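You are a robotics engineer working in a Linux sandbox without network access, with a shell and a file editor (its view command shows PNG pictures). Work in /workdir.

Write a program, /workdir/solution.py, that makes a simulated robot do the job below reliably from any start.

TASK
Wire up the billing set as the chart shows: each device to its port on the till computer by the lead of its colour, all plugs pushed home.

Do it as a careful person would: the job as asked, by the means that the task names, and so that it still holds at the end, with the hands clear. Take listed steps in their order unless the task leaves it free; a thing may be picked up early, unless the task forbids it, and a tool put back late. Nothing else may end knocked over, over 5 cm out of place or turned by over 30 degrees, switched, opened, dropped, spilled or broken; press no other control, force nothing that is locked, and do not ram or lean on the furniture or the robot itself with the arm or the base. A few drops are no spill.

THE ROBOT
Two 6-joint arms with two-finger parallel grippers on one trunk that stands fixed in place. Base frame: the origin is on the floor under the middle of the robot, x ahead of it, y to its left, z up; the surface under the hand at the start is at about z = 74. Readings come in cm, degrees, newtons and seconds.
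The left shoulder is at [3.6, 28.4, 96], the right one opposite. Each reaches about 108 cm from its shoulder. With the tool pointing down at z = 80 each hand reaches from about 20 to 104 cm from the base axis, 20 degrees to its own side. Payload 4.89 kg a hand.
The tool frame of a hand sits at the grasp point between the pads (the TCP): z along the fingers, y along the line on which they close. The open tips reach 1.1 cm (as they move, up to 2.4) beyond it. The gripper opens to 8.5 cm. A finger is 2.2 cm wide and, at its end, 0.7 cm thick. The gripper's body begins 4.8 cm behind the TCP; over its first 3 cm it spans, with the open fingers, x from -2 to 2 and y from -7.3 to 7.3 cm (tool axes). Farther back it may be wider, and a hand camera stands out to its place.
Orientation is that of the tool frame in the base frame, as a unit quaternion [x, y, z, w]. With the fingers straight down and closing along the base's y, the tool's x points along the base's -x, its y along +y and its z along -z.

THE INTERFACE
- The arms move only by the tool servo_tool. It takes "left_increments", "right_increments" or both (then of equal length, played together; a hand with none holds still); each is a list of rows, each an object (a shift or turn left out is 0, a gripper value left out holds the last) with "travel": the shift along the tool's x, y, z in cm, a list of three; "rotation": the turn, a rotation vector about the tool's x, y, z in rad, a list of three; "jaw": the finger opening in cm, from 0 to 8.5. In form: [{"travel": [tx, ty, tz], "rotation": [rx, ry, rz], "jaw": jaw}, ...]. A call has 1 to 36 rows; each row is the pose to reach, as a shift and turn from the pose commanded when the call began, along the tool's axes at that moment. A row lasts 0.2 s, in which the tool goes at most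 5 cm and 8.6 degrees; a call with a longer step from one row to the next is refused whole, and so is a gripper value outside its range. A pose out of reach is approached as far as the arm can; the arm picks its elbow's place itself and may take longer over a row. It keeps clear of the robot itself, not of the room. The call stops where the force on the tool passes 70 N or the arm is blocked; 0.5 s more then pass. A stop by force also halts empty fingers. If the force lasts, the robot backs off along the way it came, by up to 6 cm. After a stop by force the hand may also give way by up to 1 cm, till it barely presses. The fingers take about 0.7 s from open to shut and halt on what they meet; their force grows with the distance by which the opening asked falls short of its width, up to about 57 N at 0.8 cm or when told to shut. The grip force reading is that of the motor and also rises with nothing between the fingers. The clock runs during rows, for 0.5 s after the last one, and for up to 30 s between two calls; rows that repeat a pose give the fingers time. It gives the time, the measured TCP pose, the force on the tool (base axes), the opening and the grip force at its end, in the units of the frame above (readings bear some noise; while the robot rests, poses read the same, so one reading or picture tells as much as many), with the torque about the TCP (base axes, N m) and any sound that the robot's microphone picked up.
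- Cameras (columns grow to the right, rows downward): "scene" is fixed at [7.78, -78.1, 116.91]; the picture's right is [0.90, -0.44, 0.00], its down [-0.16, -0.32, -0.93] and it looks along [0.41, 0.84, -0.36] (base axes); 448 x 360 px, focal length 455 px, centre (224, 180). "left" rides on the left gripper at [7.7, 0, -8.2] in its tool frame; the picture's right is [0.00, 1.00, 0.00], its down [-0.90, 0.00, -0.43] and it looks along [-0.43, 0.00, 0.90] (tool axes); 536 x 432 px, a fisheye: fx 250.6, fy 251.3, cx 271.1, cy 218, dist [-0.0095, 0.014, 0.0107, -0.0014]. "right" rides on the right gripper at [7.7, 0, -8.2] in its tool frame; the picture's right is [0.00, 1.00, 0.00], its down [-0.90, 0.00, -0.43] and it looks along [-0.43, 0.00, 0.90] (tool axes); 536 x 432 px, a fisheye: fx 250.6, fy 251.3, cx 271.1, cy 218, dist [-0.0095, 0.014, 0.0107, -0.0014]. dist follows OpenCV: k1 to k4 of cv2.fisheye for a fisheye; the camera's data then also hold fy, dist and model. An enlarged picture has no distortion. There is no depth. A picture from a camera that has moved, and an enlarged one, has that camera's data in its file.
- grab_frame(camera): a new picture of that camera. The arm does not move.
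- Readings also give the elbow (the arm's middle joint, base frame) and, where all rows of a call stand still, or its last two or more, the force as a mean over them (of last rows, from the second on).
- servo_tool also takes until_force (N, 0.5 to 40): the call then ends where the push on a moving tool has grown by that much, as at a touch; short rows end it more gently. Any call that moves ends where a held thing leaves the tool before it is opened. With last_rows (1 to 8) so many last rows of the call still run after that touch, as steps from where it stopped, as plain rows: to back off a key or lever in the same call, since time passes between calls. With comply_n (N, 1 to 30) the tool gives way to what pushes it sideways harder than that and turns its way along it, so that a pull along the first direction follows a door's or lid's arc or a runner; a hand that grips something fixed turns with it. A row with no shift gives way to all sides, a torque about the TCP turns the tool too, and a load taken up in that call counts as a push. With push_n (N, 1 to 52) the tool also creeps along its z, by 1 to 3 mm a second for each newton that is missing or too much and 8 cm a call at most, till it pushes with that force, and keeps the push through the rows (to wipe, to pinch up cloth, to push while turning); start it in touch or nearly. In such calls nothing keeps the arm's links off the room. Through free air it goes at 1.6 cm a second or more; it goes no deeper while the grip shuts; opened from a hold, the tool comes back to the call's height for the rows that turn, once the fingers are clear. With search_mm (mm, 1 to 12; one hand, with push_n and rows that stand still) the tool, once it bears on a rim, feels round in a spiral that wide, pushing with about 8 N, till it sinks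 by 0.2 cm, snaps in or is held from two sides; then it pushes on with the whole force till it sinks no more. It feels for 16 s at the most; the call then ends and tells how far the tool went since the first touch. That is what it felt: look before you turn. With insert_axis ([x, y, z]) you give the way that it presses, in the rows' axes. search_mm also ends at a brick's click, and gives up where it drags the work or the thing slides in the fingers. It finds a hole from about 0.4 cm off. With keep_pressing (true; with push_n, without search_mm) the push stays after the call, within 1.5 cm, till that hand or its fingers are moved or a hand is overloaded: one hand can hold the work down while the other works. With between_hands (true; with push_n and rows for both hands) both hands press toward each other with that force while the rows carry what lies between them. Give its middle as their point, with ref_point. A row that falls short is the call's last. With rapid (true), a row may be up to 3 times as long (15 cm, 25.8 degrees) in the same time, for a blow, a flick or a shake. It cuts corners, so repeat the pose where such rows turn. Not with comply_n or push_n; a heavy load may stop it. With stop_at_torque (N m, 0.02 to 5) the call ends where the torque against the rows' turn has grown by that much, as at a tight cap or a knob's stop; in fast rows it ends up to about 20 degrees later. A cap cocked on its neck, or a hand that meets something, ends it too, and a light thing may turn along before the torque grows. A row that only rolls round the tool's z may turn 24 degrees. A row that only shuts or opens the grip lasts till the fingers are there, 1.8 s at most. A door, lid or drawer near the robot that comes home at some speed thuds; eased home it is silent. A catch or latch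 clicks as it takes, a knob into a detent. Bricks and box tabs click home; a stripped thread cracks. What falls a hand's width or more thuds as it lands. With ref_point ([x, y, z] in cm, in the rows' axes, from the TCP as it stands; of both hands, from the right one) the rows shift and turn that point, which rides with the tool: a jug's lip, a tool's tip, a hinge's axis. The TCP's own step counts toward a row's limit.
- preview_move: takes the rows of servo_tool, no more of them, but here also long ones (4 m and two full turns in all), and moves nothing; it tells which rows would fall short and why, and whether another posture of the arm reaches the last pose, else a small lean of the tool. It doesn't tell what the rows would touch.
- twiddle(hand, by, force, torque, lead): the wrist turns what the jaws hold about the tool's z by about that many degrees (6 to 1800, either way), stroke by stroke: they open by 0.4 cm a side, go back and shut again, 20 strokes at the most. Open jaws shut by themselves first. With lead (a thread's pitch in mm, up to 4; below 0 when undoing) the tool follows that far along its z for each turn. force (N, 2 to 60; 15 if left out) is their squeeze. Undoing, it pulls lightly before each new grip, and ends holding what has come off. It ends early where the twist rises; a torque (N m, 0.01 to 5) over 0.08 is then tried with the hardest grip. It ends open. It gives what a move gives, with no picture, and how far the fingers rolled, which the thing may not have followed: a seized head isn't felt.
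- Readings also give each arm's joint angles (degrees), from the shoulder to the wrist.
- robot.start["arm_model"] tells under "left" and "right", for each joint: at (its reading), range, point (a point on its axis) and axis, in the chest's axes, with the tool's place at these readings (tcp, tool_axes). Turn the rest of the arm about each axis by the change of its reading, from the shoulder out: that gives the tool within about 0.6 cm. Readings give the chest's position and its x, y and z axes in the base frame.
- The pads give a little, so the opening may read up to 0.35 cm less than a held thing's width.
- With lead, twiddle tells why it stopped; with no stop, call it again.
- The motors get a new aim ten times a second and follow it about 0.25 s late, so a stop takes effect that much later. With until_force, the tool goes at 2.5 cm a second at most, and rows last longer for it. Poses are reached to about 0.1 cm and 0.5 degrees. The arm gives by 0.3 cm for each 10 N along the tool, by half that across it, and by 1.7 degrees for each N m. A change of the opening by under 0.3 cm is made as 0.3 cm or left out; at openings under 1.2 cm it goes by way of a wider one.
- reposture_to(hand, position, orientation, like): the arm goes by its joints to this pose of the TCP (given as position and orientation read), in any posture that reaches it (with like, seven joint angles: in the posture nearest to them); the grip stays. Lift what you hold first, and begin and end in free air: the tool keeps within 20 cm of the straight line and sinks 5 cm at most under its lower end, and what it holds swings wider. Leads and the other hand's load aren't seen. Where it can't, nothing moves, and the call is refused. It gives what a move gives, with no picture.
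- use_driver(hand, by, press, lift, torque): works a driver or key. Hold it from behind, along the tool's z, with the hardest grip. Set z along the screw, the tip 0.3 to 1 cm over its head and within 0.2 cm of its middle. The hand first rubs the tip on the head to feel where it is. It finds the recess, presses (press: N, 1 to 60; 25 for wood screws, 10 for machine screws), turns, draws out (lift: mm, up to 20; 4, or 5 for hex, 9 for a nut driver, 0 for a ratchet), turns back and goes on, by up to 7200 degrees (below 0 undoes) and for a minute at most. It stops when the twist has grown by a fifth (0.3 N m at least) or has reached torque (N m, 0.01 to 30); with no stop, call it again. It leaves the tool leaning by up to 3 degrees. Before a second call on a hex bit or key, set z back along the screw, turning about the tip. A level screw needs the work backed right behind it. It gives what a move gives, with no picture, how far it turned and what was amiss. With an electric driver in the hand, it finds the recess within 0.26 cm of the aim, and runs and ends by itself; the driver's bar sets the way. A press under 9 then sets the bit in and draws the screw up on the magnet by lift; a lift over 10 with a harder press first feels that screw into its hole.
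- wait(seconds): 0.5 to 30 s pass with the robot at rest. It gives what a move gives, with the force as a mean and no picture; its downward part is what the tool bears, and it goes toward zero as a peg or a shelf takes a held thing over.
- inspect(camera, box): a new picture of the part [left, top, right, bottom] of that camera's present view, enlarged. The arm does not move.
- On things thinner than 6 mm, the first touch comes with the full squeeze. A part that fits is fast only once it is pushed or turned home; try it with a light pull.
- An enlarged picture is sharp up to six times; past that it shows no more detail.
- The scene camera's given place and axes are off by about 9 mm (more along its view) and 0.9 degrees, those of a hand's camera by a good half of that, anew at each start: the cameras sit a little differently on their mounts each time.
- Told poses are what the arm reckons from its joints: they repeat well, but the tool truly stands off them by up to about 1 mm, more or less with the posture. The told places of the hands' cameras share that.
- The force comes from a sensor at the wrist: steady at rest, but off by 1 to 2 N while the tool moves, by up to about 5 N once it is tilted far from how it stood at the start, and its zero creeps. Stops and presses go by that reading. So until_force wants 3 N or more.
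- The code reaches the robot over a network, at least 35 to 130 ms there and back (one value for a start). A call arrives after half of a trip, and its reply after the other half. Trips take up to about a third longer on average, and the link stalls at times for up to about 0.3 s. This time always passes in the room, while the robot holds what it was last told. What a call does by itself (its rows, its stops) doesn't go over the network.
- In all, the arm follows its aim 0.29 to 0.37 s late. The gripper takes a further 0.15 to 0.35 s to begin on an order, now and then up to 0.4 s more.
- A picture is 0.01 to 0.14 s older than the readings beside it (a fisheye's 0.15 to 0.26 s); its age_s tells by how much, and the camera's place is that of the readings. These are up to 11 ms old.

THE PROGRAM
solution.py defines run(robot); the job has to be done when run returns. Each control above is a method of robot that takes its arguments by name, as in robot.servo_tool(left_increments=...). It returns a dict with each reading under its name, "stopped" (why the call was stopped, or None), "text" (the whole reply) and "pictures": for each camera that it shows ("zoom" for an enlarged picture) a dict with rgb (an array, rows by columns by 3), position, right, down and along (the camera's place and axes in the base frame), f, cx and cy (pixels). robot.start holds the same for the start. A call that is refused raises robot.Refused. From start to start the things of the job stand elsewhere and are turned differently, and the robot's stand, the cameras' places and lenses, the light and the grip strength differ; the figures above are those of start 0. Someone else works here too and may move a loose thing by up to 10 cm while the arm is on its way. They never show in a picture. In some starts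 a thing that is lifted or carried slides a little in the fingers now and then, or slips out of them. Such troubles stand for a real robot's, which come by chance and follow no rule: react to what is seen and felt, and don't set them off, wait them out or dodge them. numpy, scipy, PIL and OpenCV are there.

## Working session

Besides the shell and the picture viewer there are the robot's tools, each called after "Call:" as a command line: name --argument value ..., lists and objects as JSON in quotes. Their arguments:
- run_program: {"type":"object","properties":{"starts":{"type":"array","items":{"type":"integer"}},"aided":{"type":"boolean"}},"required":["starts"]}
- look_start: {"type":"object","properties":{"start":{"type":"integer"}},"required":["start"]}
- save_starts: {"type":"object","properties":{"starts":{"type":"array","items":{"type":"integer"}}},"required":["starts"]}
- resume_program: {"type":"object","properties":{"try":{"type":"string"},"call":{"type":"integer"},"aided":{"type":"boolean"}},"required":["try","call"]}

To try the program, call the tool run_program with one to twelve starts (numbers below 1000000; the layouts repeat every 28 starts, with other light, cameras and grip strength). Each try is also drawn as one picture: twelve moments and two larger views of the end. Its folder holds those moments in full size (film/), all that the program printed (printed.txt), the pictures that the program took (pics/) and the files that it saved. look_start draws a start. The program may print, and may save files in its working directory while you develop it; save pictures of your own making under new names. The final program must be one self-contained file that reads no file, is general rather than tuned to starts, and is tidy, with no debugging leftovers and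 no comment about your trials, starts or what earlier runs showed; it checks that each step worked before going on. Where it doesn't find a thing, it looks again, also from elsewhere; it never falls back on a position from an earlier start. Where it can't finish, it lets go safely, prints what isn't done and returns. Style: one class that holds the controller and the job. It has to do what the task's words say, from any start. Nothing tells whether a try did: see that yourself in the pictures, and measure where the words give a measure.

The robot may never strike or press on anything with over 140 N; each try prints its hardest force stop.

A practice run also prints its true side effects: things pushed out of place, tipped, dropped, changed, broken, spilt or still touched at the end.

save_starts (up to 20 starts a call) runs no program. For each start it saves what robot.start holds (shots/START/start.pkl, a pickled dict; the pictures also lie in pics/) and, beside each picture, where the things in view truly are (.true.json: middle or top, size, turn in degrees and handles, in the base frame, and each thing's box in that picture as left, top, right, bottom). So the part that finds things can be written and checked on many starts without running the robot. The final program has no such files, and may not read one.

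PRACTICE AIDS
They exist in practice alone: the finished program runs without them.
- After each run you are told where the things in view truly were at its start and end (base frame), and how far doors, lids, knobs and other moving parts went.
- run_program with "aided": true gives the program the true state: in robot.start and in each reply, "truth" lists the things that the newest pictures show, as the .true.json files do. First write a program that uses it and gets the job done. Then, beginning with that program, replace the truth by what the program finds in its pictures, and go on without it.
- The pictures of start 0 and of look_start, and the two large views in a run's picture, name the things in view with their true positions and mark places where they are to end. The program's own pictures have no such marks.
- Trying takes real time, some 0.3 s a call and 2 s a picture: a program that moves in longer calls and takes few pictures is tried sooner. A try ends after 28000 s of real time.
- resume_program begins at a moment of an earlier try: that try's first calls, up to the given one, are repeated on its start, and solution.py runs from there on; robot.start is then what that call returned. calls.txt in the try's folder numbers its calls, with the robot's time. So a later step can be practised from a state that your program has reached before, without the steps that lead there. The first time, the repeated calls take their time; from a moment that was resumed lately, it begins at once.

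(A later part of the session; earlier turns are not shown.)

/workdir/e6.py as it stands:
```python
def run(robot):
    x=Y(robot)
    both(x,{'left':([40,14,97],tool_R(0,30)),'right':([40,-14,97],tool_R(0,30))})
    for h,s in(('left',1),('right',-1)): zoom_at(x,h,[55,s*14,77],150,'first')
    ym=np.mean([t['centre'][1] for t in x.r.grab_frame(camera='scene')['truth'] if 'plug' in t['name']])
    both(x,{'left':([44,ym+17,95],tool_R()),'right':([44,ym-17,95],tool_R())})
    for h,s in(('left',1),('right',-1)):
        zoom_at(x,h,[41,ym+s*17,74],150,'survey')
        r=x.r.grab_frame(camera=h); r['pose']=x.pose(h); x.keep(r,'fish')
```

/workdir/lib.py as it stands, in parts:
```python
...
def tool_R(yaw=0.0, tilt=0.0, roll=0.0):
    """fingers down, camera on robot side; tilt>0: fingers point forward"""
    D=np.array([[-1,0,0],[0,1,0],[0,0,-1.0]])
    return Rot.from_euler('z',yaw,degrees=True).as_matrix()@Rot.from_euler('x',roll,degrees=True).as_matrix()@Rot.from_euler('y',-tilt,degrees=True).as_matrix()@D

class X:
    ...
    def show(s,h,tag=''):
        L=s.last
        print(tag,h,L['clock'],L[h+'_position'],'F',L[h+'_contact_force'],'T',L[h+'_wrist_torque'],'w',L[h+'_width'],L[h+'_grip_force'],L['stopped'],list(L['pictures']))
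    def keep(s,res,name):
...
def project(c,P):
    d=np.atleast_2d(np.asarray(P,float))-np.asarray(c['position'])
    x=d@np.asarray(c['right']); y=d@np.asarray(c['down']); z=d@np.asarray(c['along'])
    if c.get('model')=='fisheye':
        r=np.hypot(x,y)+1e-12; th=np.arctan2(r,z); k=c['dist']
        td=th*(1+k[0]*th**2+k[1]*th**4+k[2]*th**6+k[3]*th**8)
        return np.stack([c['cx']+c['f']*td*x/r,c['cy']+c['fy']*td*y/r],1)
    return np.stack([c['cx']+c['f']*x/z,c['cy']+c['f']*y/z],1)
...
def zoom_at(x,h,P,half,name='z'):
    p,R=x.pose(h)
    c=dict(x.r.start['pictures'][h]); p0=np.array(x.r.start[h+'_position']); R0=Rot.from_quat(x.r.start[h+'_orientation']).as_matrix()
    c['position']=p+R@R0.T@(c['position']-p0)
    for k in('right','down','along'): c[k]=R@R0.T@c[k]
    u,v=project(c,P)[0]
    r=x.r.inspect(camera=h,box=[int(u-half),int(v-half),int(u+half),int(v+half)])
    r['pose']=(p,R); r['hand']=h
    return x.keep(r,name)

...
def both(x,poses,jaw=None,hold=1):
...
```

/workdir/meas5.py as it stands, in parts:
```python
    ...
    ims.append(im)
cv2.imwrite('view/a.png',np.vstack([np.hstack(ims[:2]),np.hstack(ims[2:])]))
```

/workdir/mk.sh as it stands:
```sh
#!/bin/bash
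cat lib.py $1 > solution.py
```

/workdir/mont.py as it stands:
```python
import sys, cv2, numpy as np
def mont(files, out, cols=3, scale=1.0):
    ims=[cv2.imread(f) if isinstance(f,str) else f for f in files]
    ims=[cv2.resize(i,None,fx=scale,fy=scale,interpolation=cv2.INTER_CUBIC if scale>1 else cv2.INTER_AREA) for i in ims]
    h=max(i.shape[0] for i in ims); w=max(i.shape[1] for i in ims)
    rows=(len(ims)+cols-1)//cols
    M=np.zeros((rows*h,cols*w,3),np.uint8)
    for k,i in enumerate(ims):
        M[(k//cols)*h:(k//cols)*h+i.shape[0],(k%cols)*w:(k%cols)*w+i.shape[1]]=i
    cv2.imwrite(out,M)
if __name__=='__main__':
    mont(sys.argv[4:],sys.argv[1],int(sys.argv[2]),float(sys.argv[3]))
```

Call:
run_program --starts '[1,2,3,4,5,6,7,8,9,10,11,13]' --aided true

```text
start 1: the program crashed; ended at 4 s after 6 calls; force stops 0; side effects: none; picture: runs/009_start1/film.png
truly, at the start (base frame, cm): blue lead middle [40.9, 0.7, 74.3]; blue plug middle [40.6, 22.8, 74.5], turned 1.0 degrees; blue plug middle [41.3, -21.4, 74.5], turned -179.0 degrees; red lead middle [27.7, -7.7, 74.3]; red plug middle [26.7, 14.4, 74.5], turned 3.0 degrees; red plug middle [28.9, -29.8, 74.5], turned -177.0 degrees; green lead middle [46.3, -7.5, 74.3]; green plug middle [49.1, 14.4, 74.6], turned -7.0 degrees; green plug middle [43.7, -29.5, 74.6], turned 173.0 degrees; yellow lead middle [29.1, 8.3, 74.3]; yellow plug middle [27.8, 30.6, 74.7], turned 3.0 degrees; yellow plug middle [30.3, -13.9, 74.7], turned -177.0 degrees; white lead middle [35.5, 1.3, 74.3]; white plug middle [34.8, 23.4, 74.6], turned 2.0 degrees; white plug middle [36.1, -20.8, 74.6], turned -178.0 degrees; price display middle [59.2, -14.9, 83.0], turned -90.0 degrees
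truly, at the end (base frame, cm): blue lead middle [40.9, 0.7, 74.3]; blue plug middle [40.6, 22.8, 74.5], turned 1.0 degrees; blue plug middle [41.3, -21.4, 74.5], turned -179.0 degrees; red lead middle [27.7, -7.7, 74.3]; red plug middle [26.7, 14.4, 74.5], turned 3.0 degrees; red plug middle [28.9, -29.8, 74.5], turned -177.0 degrees; green lead middle [46.3, -7.5, 74.3]; green plug middle [49.1, 14.4, 74.6], turned -7.0 degrees; green plug middle [43.7, -29.5, 74.6], turned 173.0 degrees; yellow lead middle [29.1, 8.3, 74.3]; yellow plug middle [27.8, 30.6, 74.7], turned 3.0 degrees; yellow plug middle [30.3, -13.9, 74.7], turned -177.0 degrees; white lead middle [35.5, 1.3, 74.3]; white plug middle [34.8, 23.4, 74.6], turned 2.0 degrees; white plug middle [36.1, -20.8, 74.6], turned -178.0 degrees; price display middle [59.2, -14.9, 83.0], turned -90.0 degrees
Traceback (most recent call last):
  File "solution.py", line 111, in run
    zoom_at(x,h,[41,ym+s*17,74],150,'survey')
    ~~~~~~~^^^^^^^^^^^^^^^^^^^^^^^^^^^^^^^^^^
  File "solution.py", line 61, in zoom_at
    r=x.r.inspect(camera=h,box=[int(u-half),int(v-half),int(u+half),int(v+half)])
Refused: -3 is not a number from 0 to 432

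start 2: the program crashed; ended at 4 s after 6 calls; force stops 0; side effects: none; picture: runs/009_start2/film.png
truly, at the start (base frame, cm): blue lead middle [50.8, 13.8, 74.3]; blue plug middle [48.1, 35.7, 74.5], turned 7.0 degrees; blue plug middle [53.5, -8.1, 74.5], turned -173.0 degrees; red lead middle [31.9, -0.9, 74.3]; red plug middle [30.8, 21.2, 74.5], turned 3.0 degrees; red plug middle [33.2, -22.9, 74.5], turned -177.0 degrees; green lead middle [50.8, 3.7, 74.3]; green plug middle [47.9, 25.6, 74.6], turned 8.0 degrees; green plug middle [54.0, -18.2, 74.6], turned -171.0 degrees; yellow lead middle [36.4, 11.6, 74.3]; yellow plug middle [37.0, 33.9, 74.7], turned -2.0 degrees; yellow plug middle [35.8, -10.7, 74.7], turned 178.0 degrees; white lead middle [42.5, -2.6, 74.3]; white plug middle [38.6, 19.2, 74.6], turned 10.0 degrees; white plug middle [46.4, -24.3, 74.6], turned -170.0 degrees; price display middle [64.2, -9.9, 83.0], turned -90.0 degrees
truly, at the end (base frame, cm): blue lead middle [50.8, 13.8, 74.3]; blue plug middle [48.1, 35.7, 74.5], turned 7.0 degrees; blue plug middle [53.5, -8.1, 74.5], turned -173.0 degrees; red lead middle [31.9, -0.9, 74.3]; red plug middle [30.8, 21.2, 74.5], turned 3.0 degrees; red plug middle [33.2, -22.9, 74.5], turned -177.0 degrees; green lead middle [50.8, 3.7, 74.3]; green plug middle [47.9, 25.6, 74.6], turned 8.0 degrees; green plug middle [54.0, -18.2, 74.6], turned -171.0 degrees; yellow lead middle [36.4, 11.6, 74.3]; yellow plug middle [37.0, 33.9, 74.7], turned -2.0 degrees; yellow plug middle [35.8, -10.7, 74.7], turned 178.0 degrees; white lead middle [42.5, -2.6, 74.3]; white plug middle [38.6, 19.2, 74.6], turned 10.0 degrees; white plug middle [46.4, -24.3, 74.6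], turned -170.0 degrees; price display middle [64.2, -9.9, 83.0], turned -90.0 degrees
Traceback (most recent call last):
  File "solution.py", line 111, in run
    zoom_at(x,h,[41,ym+s*17,74],150,'survey')
    ~~~~~~~^^^^^^^^^^^^^^^^^^^^^^^^^^^^^^^^^^
  File "solution.py", line 61, in zoom_at
    r=x.r.inspect(camera=h,box=[int(u-half),int(v-half),int(u+half),int(v+half)])
Refused: -3 is not a number from 0 to 432

start 3: the program crashed; ended at 4 s after 6 calls; force stops 0; side effects: none; picture: runs/009_start3/film.png
truly, at the start (base frame, cm): blue lead middle [43.1, 2.3, 74.3]; blue plug middle [38.2, 23.6, 74.5], turned 9.0 degrees; blue plug middle [47.9, -19.0, 74.5], turned -177.0 degrees; red lead middle [26.6, -13.8, 74.3]; red plug middle [26.5, 8.3, 74.5], turned 0.0 degrees; red plug middle [26.9, -35.9, 74.5], turned -180.0 degrees; green lead middle [43.4, -8.4, 74.4]; green plug middle [43.5, 13.6, 74.6], turned 6.0 degrees; green plug middle [44.8, -30.3, 74.6], turned -172.0 degrees; yellow lead middle [30.9, 0.6, 74.3]; yellow plug middle [31.7, 22.9, 74.7], turned -2.0 degrees; yellow plug middle [30.1, -21.6, 74.7], turned 178.0 degrees; white lead middle [37.1, -9.2, 74.3]; white plug middle [36.2, 12.9, 74.6], turned 2.0 degrees; white plug middle [37.9, -31.3, 74.6], turned -178.0 degrees; receipt printer middle [55.1, 21.5, 79.3], turned -93.0 degrees
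truly, at the end (base frame, cm): blue lead middle [43.1, 2.3, 74.3]; blue plug middle [38.2, 23.6, 74.5], turned 9.0 degrees; blue plug middle [47.9, -19.0, 74.5], turned -177.0 degrees; red lead middle [26.6, -13.8, 74.3]; red plug middle [26.5, 8.3, 74.5], turned 0.0 degrees; red plug middle [26.9, -35.9, 74.5], turned -180.0 degrees; green lead middle [43.4, -8.4, 74.4]; green plug middle [43.5, 13.6, 74.6], turned 6.0 degrees; green plug middle [44.8, -30.3, 74.6], turned -172.0 degrees; yellow lead middle [30.9, 0.6, 74.3]; yellow plug middle [31.7, 22.9, 74.7], turned -2.0 degrees; yellow plug middle [30.1, -21.6, 74.7], turned 178.0 degrees; white lead middle [37.1, -9.2, 74.3]; white plug middle [36.2, 12.9, 74.6], turned 2.0 degrees; white plug middle [37.9, -31.3, 74.6], turned -178.0 degrees; price display middle [59.2, -19.9, 83.0], turned -90.0 degrees
Traceback (most recent call last):
  File "solution.py", line 111, in run
    zoom_at(x,h,[41,ym+s*17,74],150,'survey')
    ~~~~~~~^^^^^^^^^^^^^^^^^^^^^^^^^^^^^^^^^^
  File "solution.py", line 61, in zoom_at
    r=x.r.inspect(camera=h,box=[int(u-half),int(v-half),int(u+half),int(v+half)])
Refused: -4 is not a number from 0 to 432

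start 4: the program crashed; ended at 4 s after 6 calls; force stops 0; side effects: none; picture: runs/009_start4/film.png
truly, at the start (base frame, cm): blue lead middle [47.6, 15.5, 74.4]; blue plug middle [37.6, 35.1, 74.5], turned -148.0 degrees; blue plug middle [55.2, -5.2, 74.5], turned 19.0 degrees; red lead middle [33.2, -3.9, 74.3]; red plug middle [31.0, 18.1, 74.5], turned 10.0 degrees; red plug middle [34.2, -26.0, 74.5], turned -179.0 degrees; green lead middle [43.6, 7.5, 74.5]; green plug middle [49.8, 28.2, 74.6], turned -5.0 degrees; green plug middle [29.9, -8.7, 74.6], turned 113.0 degrees; yellow lead middle [34.1, 9.4, 74.4]; yellow plug middle [34.4, 31.6, 74.7], turned -1.0 degrees; yellow plug middle [35.2, -12.9, 74.8], turned -175.0 degrees; white lead middle [38.8, -1.4, 74.3]; white plug middle [37.9, 20.8, 74.6], turned 2.0 degrees; white plug middle [39.7, -23.4, 74.6], turned -178.0 degrees; slotted upright middle [58.5, 45.8, 86.2], turned -90.0 degrees
truly, at the end (base frame, cm): blue lead middle [47.6, 15.5, 74.4]; blue plug middle [37.6, 35.1, 74.5], turned -148.0 degrees; blue plug middle [55.2, -5.2, 74.5], turned 19.0 degrees; red lead middle [33.2, -3.9, 74.3]; red plug middle [31.0, 18.1, 74.5], turned 10.0 degrees; red plug middle [34.2, -26.0, 74.5], turned -179.0 degrees; green lead middle [43.6, 7.5, 74.5]; green plug middle [49.8, 28.2, 74.6], turned -5.0 degrees; green plug middle [29.9, -8.7, 74.6], turned 113.0 degrees; yellow lead middle [34.1, 9.4, 74.4]; yellow plug middle [34.4, 31.6, 74.7], turned -1.0 degrees; yellow plug middle [35.2, -12.9, 74.8], turned -175.0 degrees; white lead middle [38.8, -1.4, 74.3]; white plug middle [37.9, 20.8, 74.6], turned 2.0 degrees; white plug middle [39.7, -23.4,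 74.6], turned -178.0 degrees; price display middle [64.2, -9.9, 83.0], turned -90.0 degrees
Traceback (most recent call last):
  File "solution.py", line 111, in run
    zoom_at(x,h,[41,ym+s*17,74],150,'survey')
    ~~~~~~~^^^^^^^^^^^^^^^^^^^^^^^^^^^^^^^^^^
  File "solution.py", line 61, in zoom_at
    r=x.r.inspect(camera=h,box=[int(u-half),int(v-half),int(u+half),int(v+half)])
Refused: -4 is not a number from 0 to 432

start 5: the program crashed; ended at 5 s after 6 calls; force stops 0; side effects: none; picture: runs/009_start5/film.png
truly, at the start (base frame, cm): blue lead middle [46.9, -6.8, 74.3]; blue plug middle [45.4, 15.2, 74.5], turned 4.0 degrees; blue plug middle [48.3, -28.9, 74.5], turned -176.0 degrees; red lead middle [27.5, -16.9, 74.3]; red plug middle [28.7, 5.2, 74.5], turned -3.0 degrees; red plug middle [26.5, -38.9, 74.5], turned 177.0 degrees; green lead middle [44.4, -18.9, 74.3]; green plug middle [44.0, 3.2, 74.6], turned 2.0 degrees; green plug middle [44.3, -41.0, 74.6], turned 179.0 degrees; yellow lead middle [34.5, -8.9, 74.3]; yellow plug middle [32.2, 13.2, 74.7], turned -1.0 degrees; yellow plug middle [38.0, -30.9, 74.7], turned -174.0 degrees; white lead middle [36.1, -5.9, 74.4]; white plug middle [38.2, 16.1, 74.6], turned -5.0 degrees; white plug middle [33.8, -27.9, 74.6], turned -179.0 degrees; bar code reader middle [59.1, 5.8, 80.7], turned -90.0 degrees
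truly, at the end (base frame, cm): blue lead middle [46.9, -6.8, 74.3]; blue plug middle [45.4, 15.2, 74.5], turned 4.0 degrees; blue plug middle [48.3, -28.9, 74.5], turned -176.0 degrees; red lead middle [27.5, -16.9, 74.3]; red plug middle [28.7, 5.2, 74.5], turned -3.0 degrees; red plug middle [26.5, -38.9, 74.5], turned 177.0 degrees; green lead middle [44.4, -18.9, 74.3]; green plug middle [44.0, 3.2, 74.6], turned 2.0 degrees; green plug middle [44.3, -41.0, 74.6], turned 179.0 degrees; yellow lead middle [34.5, -8.9, 74.3]; yellow plug middle [32.2, 13.2, 74.7], turned -1.0 degrees; yellow plug middle [38.0, -30.9, 74.7], turned -174.0 degrees; white lead middle [36.1, -5.9, 74.4]; white plug middle [38.2, 16.1, 74.6], turned -5.0 degrees; white plug middle [33.8, -27.9, 74.6], turned -179.0 degrees; price display middle [59.2, -24.9, 83.0], turned -90.0 degrees
Traceback (most recent call last):
  File "solution.py", line 111, in run
    zoom_at(x,h,[41,ym+s*17,74],150,'survey')
    ~~~~~~~^^^^^^^^^^^^^^^^^^^^^^^^^^^^^^^^^^
  File "solution.py", line 61, in zoom_at
    r=x.r.inspect(camera=h,box=[int(u-half),int(v-half),int(u+half),int(v+half)])
Refused: -1 is not a number from 0 to 432

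start 6: the program crashed; ended at 4 s after 6 calls; force stops 0; side effects: none; picture: runs/009_start6/film.png
truly, at the start (base frame, cm): blue lead middle [44.5, 4.8, 74.3]; blue plug middle [40.6, 26.5, 74.5], turned 9.0 degrees; blue plug middle [48.2, -16.9, 74.5], turned -171.0 degrees; red lead middle [27.3, -6.8, 74.3]; red plug middle [27.0, 15.3, 74.5], turned 1.0 degrees; red plug middle [27.8, -28.9, 74.5], turned -179.0 degrees; green lead middle [44.1, -1.3, 74.4]; green plug middle [45.5, 20.3, 74.6], turned 12.0 degrees; green plug middle [42.2, -22.6, 74.6], turned -170.0 degrees; yellow lead middle [32.3, 7.5, 74.3]; yellow plug middle [34.5, 29.7, 74.7], turned -6.0 degrees; yellow plug middle [30.1, -14.7, 74.7], turned 174.0 degrees; white lead middle [44.6, -5.5, 74.3]; white plug middle [40.9, 16.3, 74.6], turned 9.0 degrees; white plug middle [47.7, -27.5, 74.6], turned -171.0 degrees; power supply middle [57.3, -31.8, 76.4], turned -87.0 degrees
truly, at the end (base frame, cm): blue lead middle [44.5, 4.8, 74.3]; blue plug middle [40.6, 26.5, 74.5], turned 9.0 degrees; blue plug middle [48.2, -16.9, 74.5], turned -171.0 degrees; red lead middle [27.3, -6.8, 74.3]; red plug middle [27.0, 15.3, 74.5], turned 1.0 degrees; red plug middle [27.8, -28.9, 74.5], turned -179.0 degrees; green lead middle [44.1, -1.3, 74.4]; green plug middle [45.5, 20.3, 74.6], turned 12.0 degrees; green plug middle [42.2, -22.6, 74.6], turned -170.0 degrees; yellow lead middle [32.3, 7.5, 74.3]; yellow plug middle [34.5, 29.7, 74.7], turned -6.0 degrees; yellow plug middle [30.1, -14.7, 74.7], turned 174.0 degrees; white lead middle [44.6, -5.5, 74.3]; white plug middle [40.9, 16.3, 74.6], turned 9.0 degrees; white plug middle [47.7, -27.5, 74.6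], turned -171.0 degrees; price display middle [59.2, -14.9, 83.0], turned -90.0 degrees
Traceback (most recent call last):
  File "solution.py", line 111, in run
    zoom_at(x,h,[41,ym+s*17,74],150,'survey')
    ~~~~~~~^^^^^^^^^^^^^^^^^^^^^^^^^^^^^^^^^^
  File "solution.py", line 61, in zoom_at
    r=x.r.inspect(camera=h,box=[int(u-half),int(v-half),int(u+half),int(v+half)])
Refused: -2 is not a number from 0 to 432

start 7: the program crashed; ended at 5 s after 6 calls; force stops 0; side effects: none; picture: runs/009_start7/film.png
truly, at the start (base frame, cm): blue lead middle [37.8, 5.8, 74.3]; blue plug middle [37.3, 27.9, 74.5], turned 1.0 degrees; blue plug middle [38.2, -16.2, 74.5], turned -179.0 degrees; red lead middle [29.8, -4.8, 74.3]; red plug middle [28.6, 17.3, 74.5], turned 3.0 degrees; red plug middle [31.1, -26.8, 74.5], turned -177.0 degrees; green lead middle [46.6, -7.7, 74.3]; green plug middle [48.2, 14.3, 74.6], turned -4.0 degrees; green plug middle [45.1, -29.8, 74.6], turned 176.0 degrees; yellow lead middle [27.4, 6.2, 74.3]; yellow plug middle [26.6, 28.5, 74.7], turned 2.0 degrees; yellow plug middle [28.2, -16.0, 74.7], turned -178.0 degrees; white lead middle [41.3, -4.1, 74.3]; white plug middle [42.2, 18.0, 74.6], turned -2.0 degrees; white plug middle [40.4, -26.2, 74.6], turned 178.0 degrees; price display middle [59.2, -14.9, 83.0], turned -90.0 degrees
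truly, at the end (base frame, cm): blue lead middle [37.8, 5.8, 74.3]; blue plug middle [37.3, 27.9, 74.5], turned 1.0 degrees; blue plug middle [38.2, -16.2, 74.5], turned -179.0 degrees; red lead middle [29.8, -4.8, 74.3]; red plug middle [28.6, 17.3, 74.5], turned 3.0 degrees; red plug middle [31.1, -26.8, 74.5], turned -177.0 degrees; green lead middle [46.6, -7.7, 74.3]; green plug middle [48.2, 14.3, 74.6], turned -4.0 degrees; green plug middle [45.1, -29.8, 74.6], turned 176.0 degrees; yellow lead middle [27.4, 6.2, 74.3]; yellow plug middle [26.6, 28.5, 74.7], turned 2.0 degrees; yellow plug middle [28.2, -16.0, 74.7], turned -178.0 degrees; white lead middle [41.3, -4.1, 74.3]; white plug middle [42.2, 18.0, 74.6], turned -2.0 degrees; white plug middle [40.4, -26.2, 74.6], turned 178.0 degrees; price display middle [59.2, -14.9, 83.0], turned -90.0 degrees
Traceback (most recent call last):
  File "solution.py", line 111, in run
    zoom_at(x,h,[41,ym+s*17,74],150,'survey')
    ~~~~~~~^^^^^^^^^^^^^^^^^^^^^^^^^^^^^^^^^^
  File "solution.py", line 61, in zoom_at
    r=x.r.inspect(camera=h,box=[int(u-half),int(v-half),int(u+half),int(v+half)])
Refused: -3 is not a number from 0 to 432

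start 8: the program crashed; ended at 5 s after 6 calls; force stops 0; side effects: none; picture: runs/009_start8/film.png
truly, at the start (base frame, cm): blue lead middle [47.9, -1.9, 74.3]; blue plug middle [45.7, 20.0, 74.5], turned 6.0 degrees; blue plug middle [51.3, -23.7, 74.6], turned -172.0 degrees; red lead middle [33.4, -10.8, 74.3]; red plug middle [30.6, 11.1, 74.5], turned 8.0 degrees; red plug middle [36.4, -32.7, 74.5], turned -172.0 degrees; green lead middle [50.1, -13.2, 74.3]; green plug middle [53.4, 8.6, 74.6], turned -8.0 degrees; green plug middle [47.9, -35.2, 74.6], turned 177.0 degrees; yellow lead middle [48.1, -2.7, 74.4]; yellow plug middle [52.7, 18.8, 74.7], turned -3.0 degrees; yellow plug middle [44.7, -24.4, 74.7], turned -177.0 degrees; white lead middle [39.4, -10.9, 74.3]; white plug middle [37.9, 11.2, 74.6], turned 4.0 degrees; white plug middle [40.7, -32.9, 74.6], turned -176.0 degrees; bar code reader middle [64.2, 10.8, 80.7], turned -90.0 degrees
truly, at the end (base frame, cm): blue lead middle [47.9, -1.9, 74.3]; blue plug middle [45.7, 20.0, 74.5], turned 6.0 degrees; blue plug middle [51.3, -23.7, 74.6], turned -172.0 degrees; red lead middle [33.4, -10.8, 74.3]; red plug middle [30.6, 11.1, 74.5], turned 8.0 degrees; red plug middle [36.4, -32.7, 74.5], turned -172.0 degrees; green lead middle [50.1, -13.2, 74.3]; green plug middle [53.4, 8.6, 74.6], turned -8.0 degrees; green plug middle [47.9, -35.2, 74.6], turned 177.0 degrees; yellow lead middle [48.1, -2.7, 74.4]; yellow plug middle [52.7, 18.8, 74.7], turned -3.0 degrees; yellow plug middle [44.7, -24.4, 74.7], turned -177.0 degrees; white lead middle [39.4, -10.9, 74.3]; white plug middle [37.9, 11.2, 74.6], turned 4.0 degrees; white plug middle [40.7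, -32.9, 74.6], turned -176.0 degrees; price display middle [64.2, -19.9, 83.0], turned -90.0 degrees
Traceback (most recent call last):
  File "solution.py", line 111, in run
    zoom_at(x,h,[41,ym+s*17,74],150,'survey')
    ~~~~~~~^^^^^^^^^^^^^^^^^^^^^^^^^^^^^^^^^^
  File "solution.py", line 61, in zoom_at
    r=x.r.inspect(camera=h,box=[int(u-half),int(v-half),int(u+half),int(v+half)])
Refused: -4 is not a number from 0 to 432

start 9: the program crashed; ended at 5 s after 6 calls; force stops 0; side effects: none; picture: runs/009_start9/film.png
truly, at the start (base frame, cm): blue lead middle [44.0, 1.6, 74.3]; blue plug middle [40.4, 23.4, 74.5], turned 8.0 degrees; blue plug middle [47.6, -20.1, 74.5], turned -171.0 degrees; red lead middle [27.7, -6.2, 74.3]; red plug middle [25.6, 15.8, 74.5], turned 6.0 degrees; red plug middle [29.9, -28.2, 74.5], turned -174.0 degrees; green lead middle [43.3, -7.5, 74.3]; green plug middle [43.1, 14.5, 74.6], turned -3.0 degrees; green plug middle [44.6, -29.6, 74.6], turned -178.0 degrees; yellow lead middle [32.3, 4.9, 74.3]; yellow plug middle [33.5, 27.1, 74.7], turned -3.0 degrees; yellow plug middle [31.0, -17.4, 74.7], turned 177.0 degrees; white lead middle [37.2, -1.8, 74.3]; white plug middle [35.8, 20.3, 74.6], turned 4.0 degrees; white plug middle [38.5, -23.9, 74.6], turned -176.0 degrees; price display middle [59.2, -14.9, 83.0], turned -90.0 degrees
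truly, at the end (base frame, cm): blue lead middle [44.0, 1.6, 74.3]; blue plug middle [40.4, 23.4, 74.5], turned 8.0 degrees; blue plug middle [47.6, -20.1, 74.5], turned -171.0 degrees; red lead middle [27.7, -6.2, 74.3]; red plug middle [25.6, 15.8, 74.5], turned 6.0 degrees; red plug middle [29.9, -28.2, 74.5], turned -174.0 degrees; green lead middle [43.3, -7.5, 74.3]; green plug middle [43.1, 14.5, 74.6], turned -3.0 degrees; green plug middle [44.6, -29.6, 74.6], turned -178.0 degrees; yellow lead middle [32.3, 4.9, 74.3]; yellow plug middle [33.5, 27.1, 74.7], turned -3.0 degrees; yellow plug middle [31.0, -17.4, 74.7], turned 177.0 degrees; white lead middle [37.2, -1.8, 74.3]; white plug middle [35.8, 20.3, 74.6], turned 4.0 degrees; white plug middle [38.5, -23.9, 74.6], turned -176.0 degrees; price display middle [59.2, -14.9, 83.0], turned -90.0 degrees
Traceback (most recent call last):
  File "solution.py", line 111, in run
    zoom_at(x,h,[41,ym+s*17,74],150,'survey')
    ~~~~~~~^^^^^^^^^^^^^^^^^^^^^^^^^^^^^^^^^^
  File "solution.py", line 61, in zoom_at
    r=x.r.inspect(camera=h,box=[int(u-half),int(v-half),int(u+half),int(v+half)])
Refused: -3 is not a number from 0 to 432

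start 10: the program crashed; ended at 5 s after 6 calls; force stops 0; side effects: none; picture: runs/009_start10/film.png
truly, at the start (base frame, cm): blue lead middle [42.1, 17.5, 74.3]; blue plug middle [38.6, 39.4, 74.5], turned 9.0 degrees; blue plug middle [45.6, -4.3, 74.5], turned -171.0 degrees; red lead middle [26.5, 4.8, 74.3]; red plug middle [25.7, 26.9, 74.5], turned 2.0 degrees; red plug middle [27.5, -17.2, 74.5], turned -178.0 degrees; green lead middle [48.5, 5.0, 74.3]; green plug middle [51.0, 27.0, 74.6], turned -6.0 degrees; green plug middle [46.3, -17.0, 74.6], turned 174.0 degrees; yellow lead middle [31.5, 14.1, 74.3]; yellow plug middle [33.9, 36.3, 74.7], turned -6.0 degrees; yellow plug middle [29.2, -8.0, 74.7], turned 174.0 degrees; white lead middle [37.9, 6.2, 74.3]; white plug middle [36.6, 28.3, 74.6], turned 3.0 degrees; white plug middle [39.0, -15.9, 74.6], turned -177.0 degrees; price display middle [59.2, -4.9, 83.0], turned -90.0 degrees
truly, at the end (base frame, cm): blue lead middle [42.1, 17.5, 74.3]; blue plug middle [38.6, 39.4, 74.5], turned 9.0 degrees; blue plug middle [45.6, -4.3, 74.5], turned -171.0 degrees; red lead middle [26.5, 4.8, 74.3]; red plug middle [25.7, 26.9, 74.5], turned 2.0 degrees; red plug middle [27.5, -17.2, 74.5], turned -178.0 degrees; green lead middle [48.5, 5.0, 74.3]; green plug middle [51.0, 27.0, 74.6], turned -6.0 degrees; green plug middle [46.3, -17.0, 74.6], turned 174.0 degrees; yellow lead middle [31.5, 14.1, 74.3]; yellow plug middle [33.9, 36.3, 74.7], turned -6.0 degrees; yellow plug middle [29.2, -8.0, 74.7], turned 174.0 degrees; white lead middle [37.9, 6.2, 74.3]; white plug middle [36.6, 28.3, 74.6], turned 3.0 degrees; white plug middle [39.0, -15.9, 74.6], turned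 -177.0 degrees; price display middle [59.2, -4.9, 83.0], turned -90.0 degrees
Traceback (most recent call last):
  File "solution.py", line 111, in run
    zoom_at(x,h,[41,ym+s*17,74],150,'survey')
    ~~~~~~~^^^^^^^^^^^^^^^^^^^^^^^^^^^^^^^^^^
  File "solution.py", line 61, in zoom_at
    r=x.r.inspect(camera=h,box=[int(u-half),int(v-half),int(u+half),int(v+half)])
Refused: -2 is not a number from 0 to 432

start 11: the program crashed; ended at 5 s after 6 calls; force stops 0; side effects: none; picture: runs/009_start11/film.png
truly, at the start (base frame, cm): blue lead middle [51.6, 17.7, 74.3]; blue plug middle [54.2, 39.3, 74.5], turned -3.0 degrees; blue plug middle [42.4, -1.4, 74.6], turned 136.0 degrees; red lead middle [39.5, 6.5, 74.3]; red plug middle [38.0, 28.4, 74.5], turned 0.0 degrees; red plug middle [40.9, -15.4, 74.5], turned 179.0 degrees; green lead middle [52.6, 3.1, 74.4]; green plug middle [54.5, 24.9, 74.6], turned -12.0 degrees; green plug middle [52.6, -19.0, 74.6], turned 178.0 degrees; yellow lead middle [42.1, 14.2, 74.4]; yellow plug middle [45.0, 36.2, 74.7], turned -8.0 degrees; yellow plug middle [38.3, -7.7, 74.7], turned 174.0 degrees; white lead middle [51.2, 9.4, 74.3]; white plug middle [50.8, 31.5, 74.6], turned -1.0 degrees; white plug middle [47.2, -11.1, 74.7], turned 142.0 degrees; receipt printer middle [65.1, 37.0, 79.3], turned -93.0 degrees
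truly, at the end (base frame, cm): blue lead middle [51.6, 17.7, 74.3]; blue plug middle [54.2, 39.3, 74.5], turned -3.0 degrees; blue plug middle [42.4, -1.4, 74.6], turned 136.0 degrees; red lead middle [39.5, 6.5, 74.3]; red plug middle [38.0, 28.4, 74.5], turned 0.0 degrees; red plug middle [40.9, -15.4, 74.5], turned 179.0 degrees; green lead middle [52.6, 3.1, 74.4]; green plug middle [54.5, 24.9, 74.6], turned -12.0 degrees; green plug middle [52.6, -19.0, 74.6], turned 178.0 degrees; yellow lead middle [42.1, 14.2, 74.4]; yellow plug middle [45.0, 36.2, 74.7], turned -8.0 degrees; yellow plug middle [38.3, -7.7, 74.7], turned 174.0 degrees; white lead middle [51.2, 9.4, 74.3]; white plug middle [50.8, 31.5, 74.6], turned -1.0 degrees; white plug middle [47.2, -11.1, 74.7], turned 142.0 degrees; card terminal middle [63.3, -13.8, 76.9], turned -90.0 degrees
Traceback (most recent call last):
  File "solution.py", line 111, in run
    zoom_at(x,h,[41,ym+s*17,74],150,'survey')
    ~~~~~~~^^^^^^^^^^^^^^^^^^^^^^^^^^^^^^^^^^
  File "solution.py", line 61, in zoom_at
    r=x.r.inspect(camera=h,box=[int(u-half),int(v-half),int(u+half),int(v+half)])
Refused: -2 is not a number from 0 to 432

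start 13: the program crashed; ended at 4 s after 6 calls; force stops 0; side effects: none; picture: runs/009_start13/film.png
truly, at the start (base frame, cm): blue lead middle [53.3, 9.8, 74.4]; blue plug middle [48.2, 31.3, 74.5], turned 13.0 degrees; blue plug middle [57.0, -11.9, 74.5], turned -174.0 degrees; red lead middle [35.0, 3.6, 74.3]; red plug middle [34.6, 25.7, 74.5], turned 1.0 degrees; red plug middle [35.5, -18.5, 74.5], turned -179.0 degrees; green lead middle [51.8, -1.0, 74.3]; green plug middle [53.6, 21.0, 74.9], turned -4.0 degrees; green plug middle [50.2, -23.1, 74.6], turned 175.0 degrees; yellow lead middle [40.0, -2.6, 74.3]; yellow plug middle [41.2, 19.7, 74.7], turned -3.0 degrees; yellow plug middle [38.9, -24.9, 74.7], turned 177.0 degrees; white lead middle [50.5, 11.1, 74.3]; white plug middle [57.0, 32.1, 74.6], turned -16.0 degrees; white plug middle [45.1, -10.2, 74.6], turned 167.0 degrees; card terminal middle [66.7, -18.7, 76.9], turned -88.0 degrees
truly, at the end (base frame, cm): blue lead middle [53.3, 9.8, 74.4]; blue plug middle [48.2, 31.3, 74.5], turned 13.0 degrees; blue plug middle [57.0, -11.9, 74.5], turned -174.0 degrees; red lead middle [35.0, 3.6, 74.3]; red plug middle [34.6, 25.7, 74.5], turned 1.0 degrees; red plug middle [35.5, -18.5, 74.5], turned -179.0 degrees; green lead middle [51.8, -1.0, 74.3]; green plug middle [53.6, 21.0, 74.9], turned -4.0 degrees; green plug middle [50.2, -23.1, 74.6], turned 175.0 degrees; yellow lead middle [40.0, -2.6, 74.3]; yellow plug middle [41.2, 19.7, 74.7], turned -3.0 degrees; yellow plug middle [38.9, -24.9, 74.7], turned 177.0 degrees; white lead middle [50.5, 11.1, 74.3]; white plug middle [57.0, 32.1, 74.6], turned -16.0 degrees; white plug middle [45.1, -10.2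, 74.6], turned 167.0 degrees; price display middle [69.2, -9.9, 83.0], turned -90.0 degrees
Traceback (most recent call last):
  File "solution.py", line 111, in run
    zoom_at(x,h,[41,ym+s*17,74],150,'survey')
    ~~~~~~~^^^^^^^^^^^^^^^^^^^^^^^^^^^^^^^^^^
  File "solution.py", line 61, in zoom_at
    r=x.r.inspect(camera=h,box=[int(u-half),int(v-half),int(u+half),int(v+half)])
Refused: -3 is not a number from 0 to 432
```

```bash
cd /workdir; python3 - <<'E'
s=open('lib.py').read()
s=s.replace("    u,v=project(c,P)[0]\n","    u,v=project(c,P)[0]; u=np.clip(u,half,536-half); v=np.clip(v,half,432-half)\n")
open('lib.py','w').write(s)
import cv2,glob,pickle
from mont import mont
R=[pickle.load(open(f,'rb')) for s in (1,2,3,4,5,6,7,8,9,10,11,13) for f in sorted(glob.glob(f'runs/009_start{s}/*first.pkl'))]
print(R[0]['pictures']['zoom']['f'])
mont([r['pictures']['zoom']['rgb'][::-1,::-1,::-1].copy() for r in R],'view/a.png',6,0.6)
E
./mk.sh e6.py
```

```text
311.9
```

View /workdir/view/a.png

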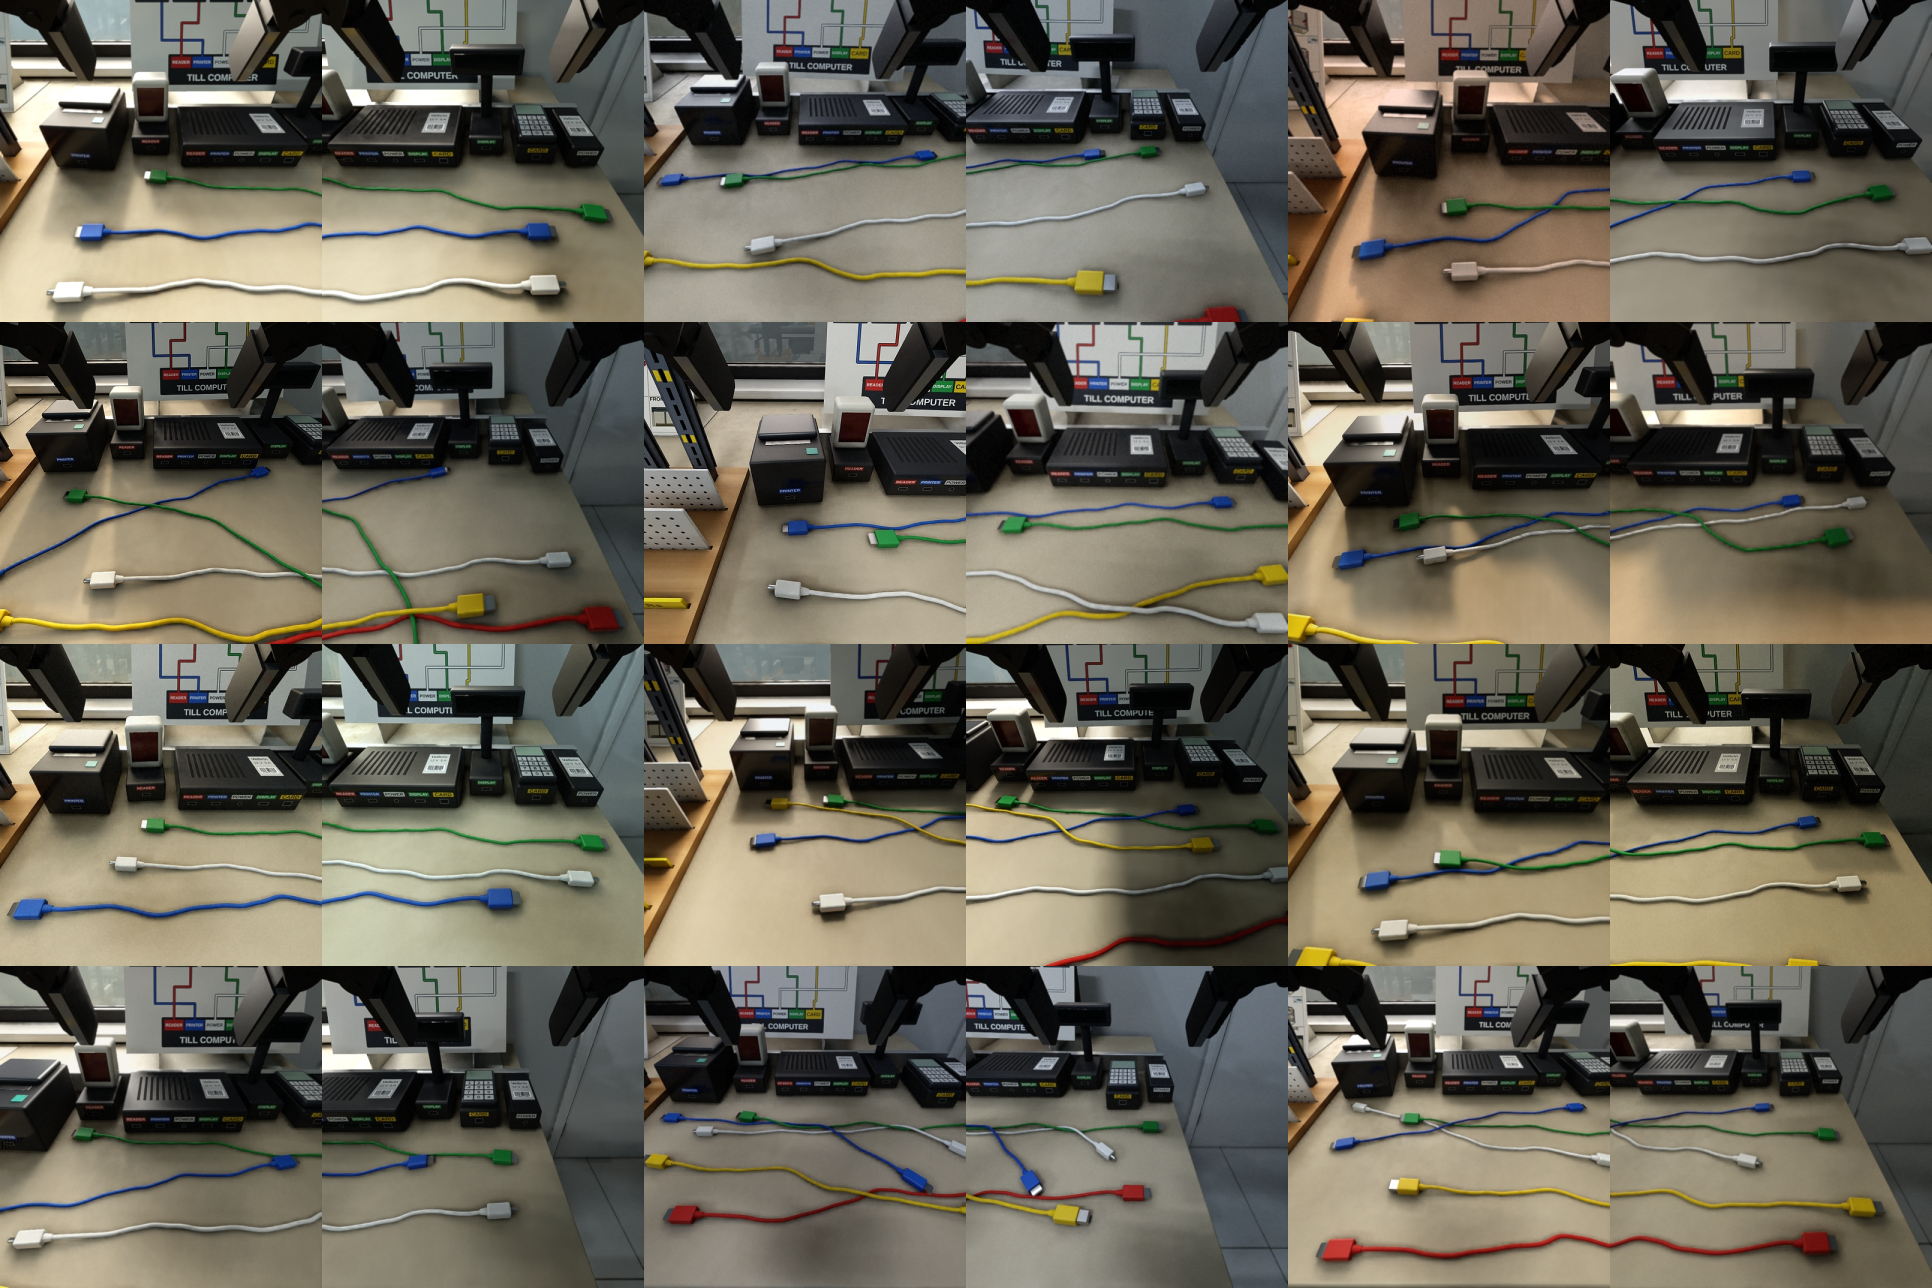

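```bash
cd /workdir; cat > lab1.py <<'E'
import cv2,glob,pickle,numpy as np,time,sys
from lib import project,rays
LABEL_Z=77.7; LW,LH=3.35,.97
COLS=['red','blue','white','green','yellow']
def sample(img,uv):
    sh=uv.shape[:-1]; uv=uv.reshape(-1,sh[-1],2).astype(np.float32)
    return cv2.remap(img,uv[...,0],uv[...,1],cv2.INTER_LINEAR,borderMode=cv2.BORDER_CONSTANT,borderValue=(np.nan,)*4).reshape(sh+img.shape[2:])
def proj(c,P): return project(c,P.reshape(-1,3)).reshape(P.shape[:-1]+(2,))
def parts(c,xs,ys):
    img=c['rgb'].astype(np.float32); step=abs(ys[1]-ys[0])
    X,Y=np.meshgrid(xs,ys,indexing='ij')
    def band(zs): return np.mean([sample(img,proj(c,np.stack([X,Y,np.full_like(X,LABEL_Z+z)],-1))) for z in zs],0)
    def box(a,w): return cv2.filter2D(a,-1,np.ones((1,int(round(w/step))|1),np.float32)/(int(round(w/step))|1),borderType=cv2.BORDER_REPLICATE)
    def sh(a,d): return np.roll(a,int(round(d/step)),1)
    up,dn=band([.15,.35]),band([-.15,-.35]); mid=(up+dn)/2
    inside=[sh(box(mid,1.0),d) for d in(-1.1,0,1.1)]+[box(up,3.1),box(dn,3.1)]
    ring=[box(band([.75]),3.1),box(band([-.75,-.9]),3.1),sh(box(mid,.3),2),sh(box(mid,.3),-2)]
    return np.array(inside),np.array(ring)
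if __name__=='__main__':
    OFF={1:(0,0),2:(5,5),3:(0,-5),4:(5,5),5:(0,-10),6:(0,0),7:(0,0),8:(5,-5),9:(0,0),10:(0,10),11:(10,10),13:(10,5)}
    np.set_printoptions(precision=2,suppress=True,linewidth=200)
    for s,(dx,dy) in OFF.items():
        for f in sorted(glob.glob(f'runs/009_start{s}/*first.pkl')):
            c=pickle.load(open(f,'rb'))['pictures']['zoom']; o=''
            for j,k in enumerate(COLS):
                xs=np.arange(-3.5,2,.2)+51.4+dx; ys=np.arange(-3,3,.1)+.2+dy+8-4*j
                I,G=parts(c,xs,ys); sc=np.nan_to_num(I.max(-1).min(0)-G.max(-1).max(0),nan=-99); sc[:,:20]=-99; sc[:,-20:]=-99
                i=np.unravel_index(sc.argmax(),sc.shape)
                if sc[i]>3: o+=f' {k[0]}{np.round(I[:,i[0],i[1]].mean(0)).astype(int)}/{G[:,i[0],i[1]].max():.0f}'
            print(s,o)
E
python3 lab1.py
```

```text
1  r[81 47 41]/14 b[42 52 72]/14 w[90 91 84]/15 g[52 82 54]/15 y[94 79 16]/19
1  r[87 50 41]/25 b[47 57 79]/17 w[ 98 100  91]/14 g[57 91 60]/17 y[95 81 16]/16
2  r[92 58 58]/19 b[41 50 79]/15 w[65 70 71]/12 g[41 69 51]/14 y[82 72 17]/14
2  r[92 56 57]/46 b[46 58 90]/22 w[74 79 82]/16 g[41 73 54]/15 y[78 69 17]/16
3  r[84 40 33]/18 b[49 49 65]/13 w[86 76 66]/22 g[50 63 40]/13
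3  r[82 48 45]/19 b[46 57 87]/17 w[86 88 85]/12 g[47 75 51]/14 y[72 59 13]/11
4  r[83 43 39]/14 b[31 42 70]/11 w[66 69 66]/11 g[37 64 41]/11 y[73 62 22]/12
4  r[87 50 47]/23 b[37 50 80]/16 w[70 75 75]/12 g[38 65 47]/12 y[74 65 14]/14
5  r[134  69  62]/33 b[ 69  89 130]/33
5  r[129  79  75]/42 b[ 74  89 127]/41 w[125 128 126]/31 g[55 87 65]/26 y[83 71 16]/26
6  r[69 36 31]/10 b[34 41 61]/8 w[75 75 71]/8 g[41 66 43]/9 y[74 61 15]/15
6  r[76 43 37]/17 b[42 47 64]/13 w[80 80 74]/14 g[47 72 48]/14 y[85 69 12]/20
7  r[95 51 44]/22 b[52 66 92]/22 w[102 105  98]/22 g[ 61 100  65]/24 y[99 86 25]/31
7  r[101  62  54]/26 b[ 58  78 107]/26 w[115 125 119]/26 g[ 67 111  76]/27 y[111 104  26]/24
8  r[60 33 27]/16 b[33 40 56]/11 w[69 70 63]/11 g[29 47 30]/7 y[51 42 10]/6
8  r[85 48 37]/33 b[39 50 72]/20 w[81 83 74]/17 g[40 68 41]/14 y[65 54 13]/10
9  r[69 36 27]/18 b[37 42 48]/13 w[62 60 47]/32 g[36 53 30]/16 y[61 47  9]/47
9  r[80 42 29]/25 b[40 44 52]/19 w[73 70 56]/17 g[37 60 30]/15 y[73 60 18]/15
10  r[87 52 49]/20 b[40 49 74]/10 w[73 75 70]/7 g[36 60 38]/8 y[67 56 11]/13
10  w[78 81 77]/20 g[39 65 43]/12 y[72 60 15]/10
11  r[93 49 50]/23 b[41 55 95]/22 w[91 95 99]/14 g[45 76 56]/11 y[80 69 16]/12
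11  b[ 53  71 113]/26 w[102 107 111]/25 g[56 89 67]/19 y[99 87 20]/17
13  r[111  67  63]/30 b[62 71 99]/24 w[103 103  99]/17 g[51 83 57]/19 y[98 81 19]/22
13  r[92 50 43]/21 b[54 62 85]/20 w[88 89 83]/15 g[48 72 50]/13 y[78 64 15]/17
```

```bash
cd /workdir; cat > e7.py <<'E'
def run(robot):
    x=Y(robot); h='right'; out=open('log.txt','w')
    x.show=lambda *a:None
    both(x,{'left':([40,40,97],tool_R(0,0)),'right':([38,-20,88],tool_R(-90,8))})
    p0,R0=x.cmd[h]; seen=set()
    for yaw,tilt in((-90,8),(0,8)):
      for z in(76.7,85,94):
        print('yaw',yaw,'z',z,file=out)
        for y in(-48,-42,-36,-30,-24,-12):
            s=''
            for X in(20,22,24,26,28,30,33):
                R=tool_R(yaw,tilt)
                r=robot.preview_move(right_increments=[dict(travel=list(R0.T@(np.array([X,y,z])-p0)),rotation=list(Rot.from_matrix(R0.T@R).as_rotvec()))])
                t=r['text']; k=''.join(c for c in t if not c.isdigit())[:70]
                if k not in seen: seen.add(k); print('TXT',t,{a:b for a,b in r.items() if a!='text'},file=out)
                s+=' x' if 'short' in t and 'no row' not in t else ' .'
            print(y,s,file=out)
    out.close()
E
./mk.sh e7.py
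```

```text
(no output)
```

Call:
run_program --starts '[5]'

```text
start 5: the program ran to its end; ended at 29 s after 253 calls; force stops 0; side effects: none; picture: runs/010_start5/film.png
truly, at the start (base frame, cm): blue lead middle [46.9, -6.8, 74.3]; blue plug middle [45.4, 15.2, 74.5], turned 4.0 degrees; blue plug middle [48.3, -28.9, 74.5], turned -176.0 degrees; red lead middle [27.5, -16.9, 74.3]; red plug middle [28.7, 5.2, 74.5], turned -3.0 degrees; red plug middle [26.5, -38.9, 74.5], turned 177.0 degrees; green lead middle [44.4, -18.9, 74.3]; green plug middle [44.0, 3.2, 74.6], turned 2.0 degrees; green plug middle [44.3, -41.0, 74.6], turned 179.0 degrees; yellow lead middle [34.5, -8.9, 74.3]; yellow plug middle [32.2, 13.2, 74.7], turned -1.0 degrees; yellow plug middle [38.0, -30.9, 74.7], turned -174.0 degrees; white lead middle [36.1, -5.9, 74.4]; white plug middle [38.2, 16.1, 74.6], turned -5.0 degrees; white plug middle [33.8, -27.9, 74.6], turned -179.0 degrees; bar code reader middle [59.1, 5.8, 80.7], turned -90.0 degrees
truly, at the end (base frame, cm): blue lead middle [46.9, -6.8, 74.3]; blue plug middle [45.4, 15.2, 74.5], turned 4.0 degrees; blue plug middle [48.3, -28.9, 74.5], turned -176.0 degrees; red lead middle [27.5, -16.9, 74.3]; red plug middle [28.7, 5.2, 74.5], turned -3.0 degrees; red plug middle [26.5, -38.9, 74.5], turned 177.0 degrees; green lead middle [44.4, -18.9, 74.3]; green plug middle [44.0, 3.2, 74.6], turned 2.0 degrees; green plug middle [44.3, -41.0, 74.6], turned 179.0 degrees; yellow lead middle [34.5, -8.9, 74.3]; yellow plug middle [32.2, 13.2, 74.7], turned -1.0 degrees; yellow plug middle [38.0, -30.9, 74.7], turned -174.0 degrees; white lead middle [36.1, -5.9, 74.4]; white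 plug middle [38.2, 16.1, 74.6], turned -5.0 degrees; white plug middle [33.8, -27.9, 74.6], turned -179.0 degrees; slotted upright middle [53.5, 38.8, 86.2], turned -90.0 degrees
```

```bash
cd /workdir; d=$(ls -d runs/* | tail -1); cut -c1-500 $d/log.txt
```

```text
yaw -90 z 76.7
TXT right hand would fall short: row 1 (row 1: the arm would meet the robot's body; short by 17.3 cm and 0.0 degrees; no clear posture reaches the last pose from here) {'stopped': None, 'right hand would fall short': "row 1 (row 1: the arm would meet the robot's body; short by 17.3 cm and 0.0 degrees; no clear posture reaches the last pose from here)", 'pictures': {}}
-48  x x x x x x x
-42  x x x x x x x
TXT every row is in reach {'stopped': None, 'every row is in reach': '', 'pictures': {}}
-36  x x x x x x .
-30  x x x x x . .
-24  x x . . . . .
-12  x x . . . . .
yaw -90 z 85
-48  x x x x x . .
-42  x x x x x . .
-36  x x x x . . .
-30  x x . . . . .
-24  . . . . . . .
-12  . . . . . . .
yaw -90 z 94
-48  x x x x . . .
-42  x x x . . . .
-36  x x . . . . .
-30  x . . . . . .
-24  . . . . . . .
-12  . . . . . . .
yaw 0 z 76.7
-48  x x x x x x x
-42  x x x x x x x
-36  x x x x x x x
-30  x x x x x x x
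-24  x x x x x x .
-12  . . . . . . .
yaw 0 z 85
-48  x x x x x x .
-42  x x x x x x x
-36  x x x x x x .
-30  x x x x x . .
-24  x x x . . . .
-12  . . . . . . .
yaw 0 z 94
-48  x x x x x . .
-42  x x x x x x .
-36  x x x x . . .
-30  x x . . . . .
-24  . . . . . . .
-12  . . . . . . .
```

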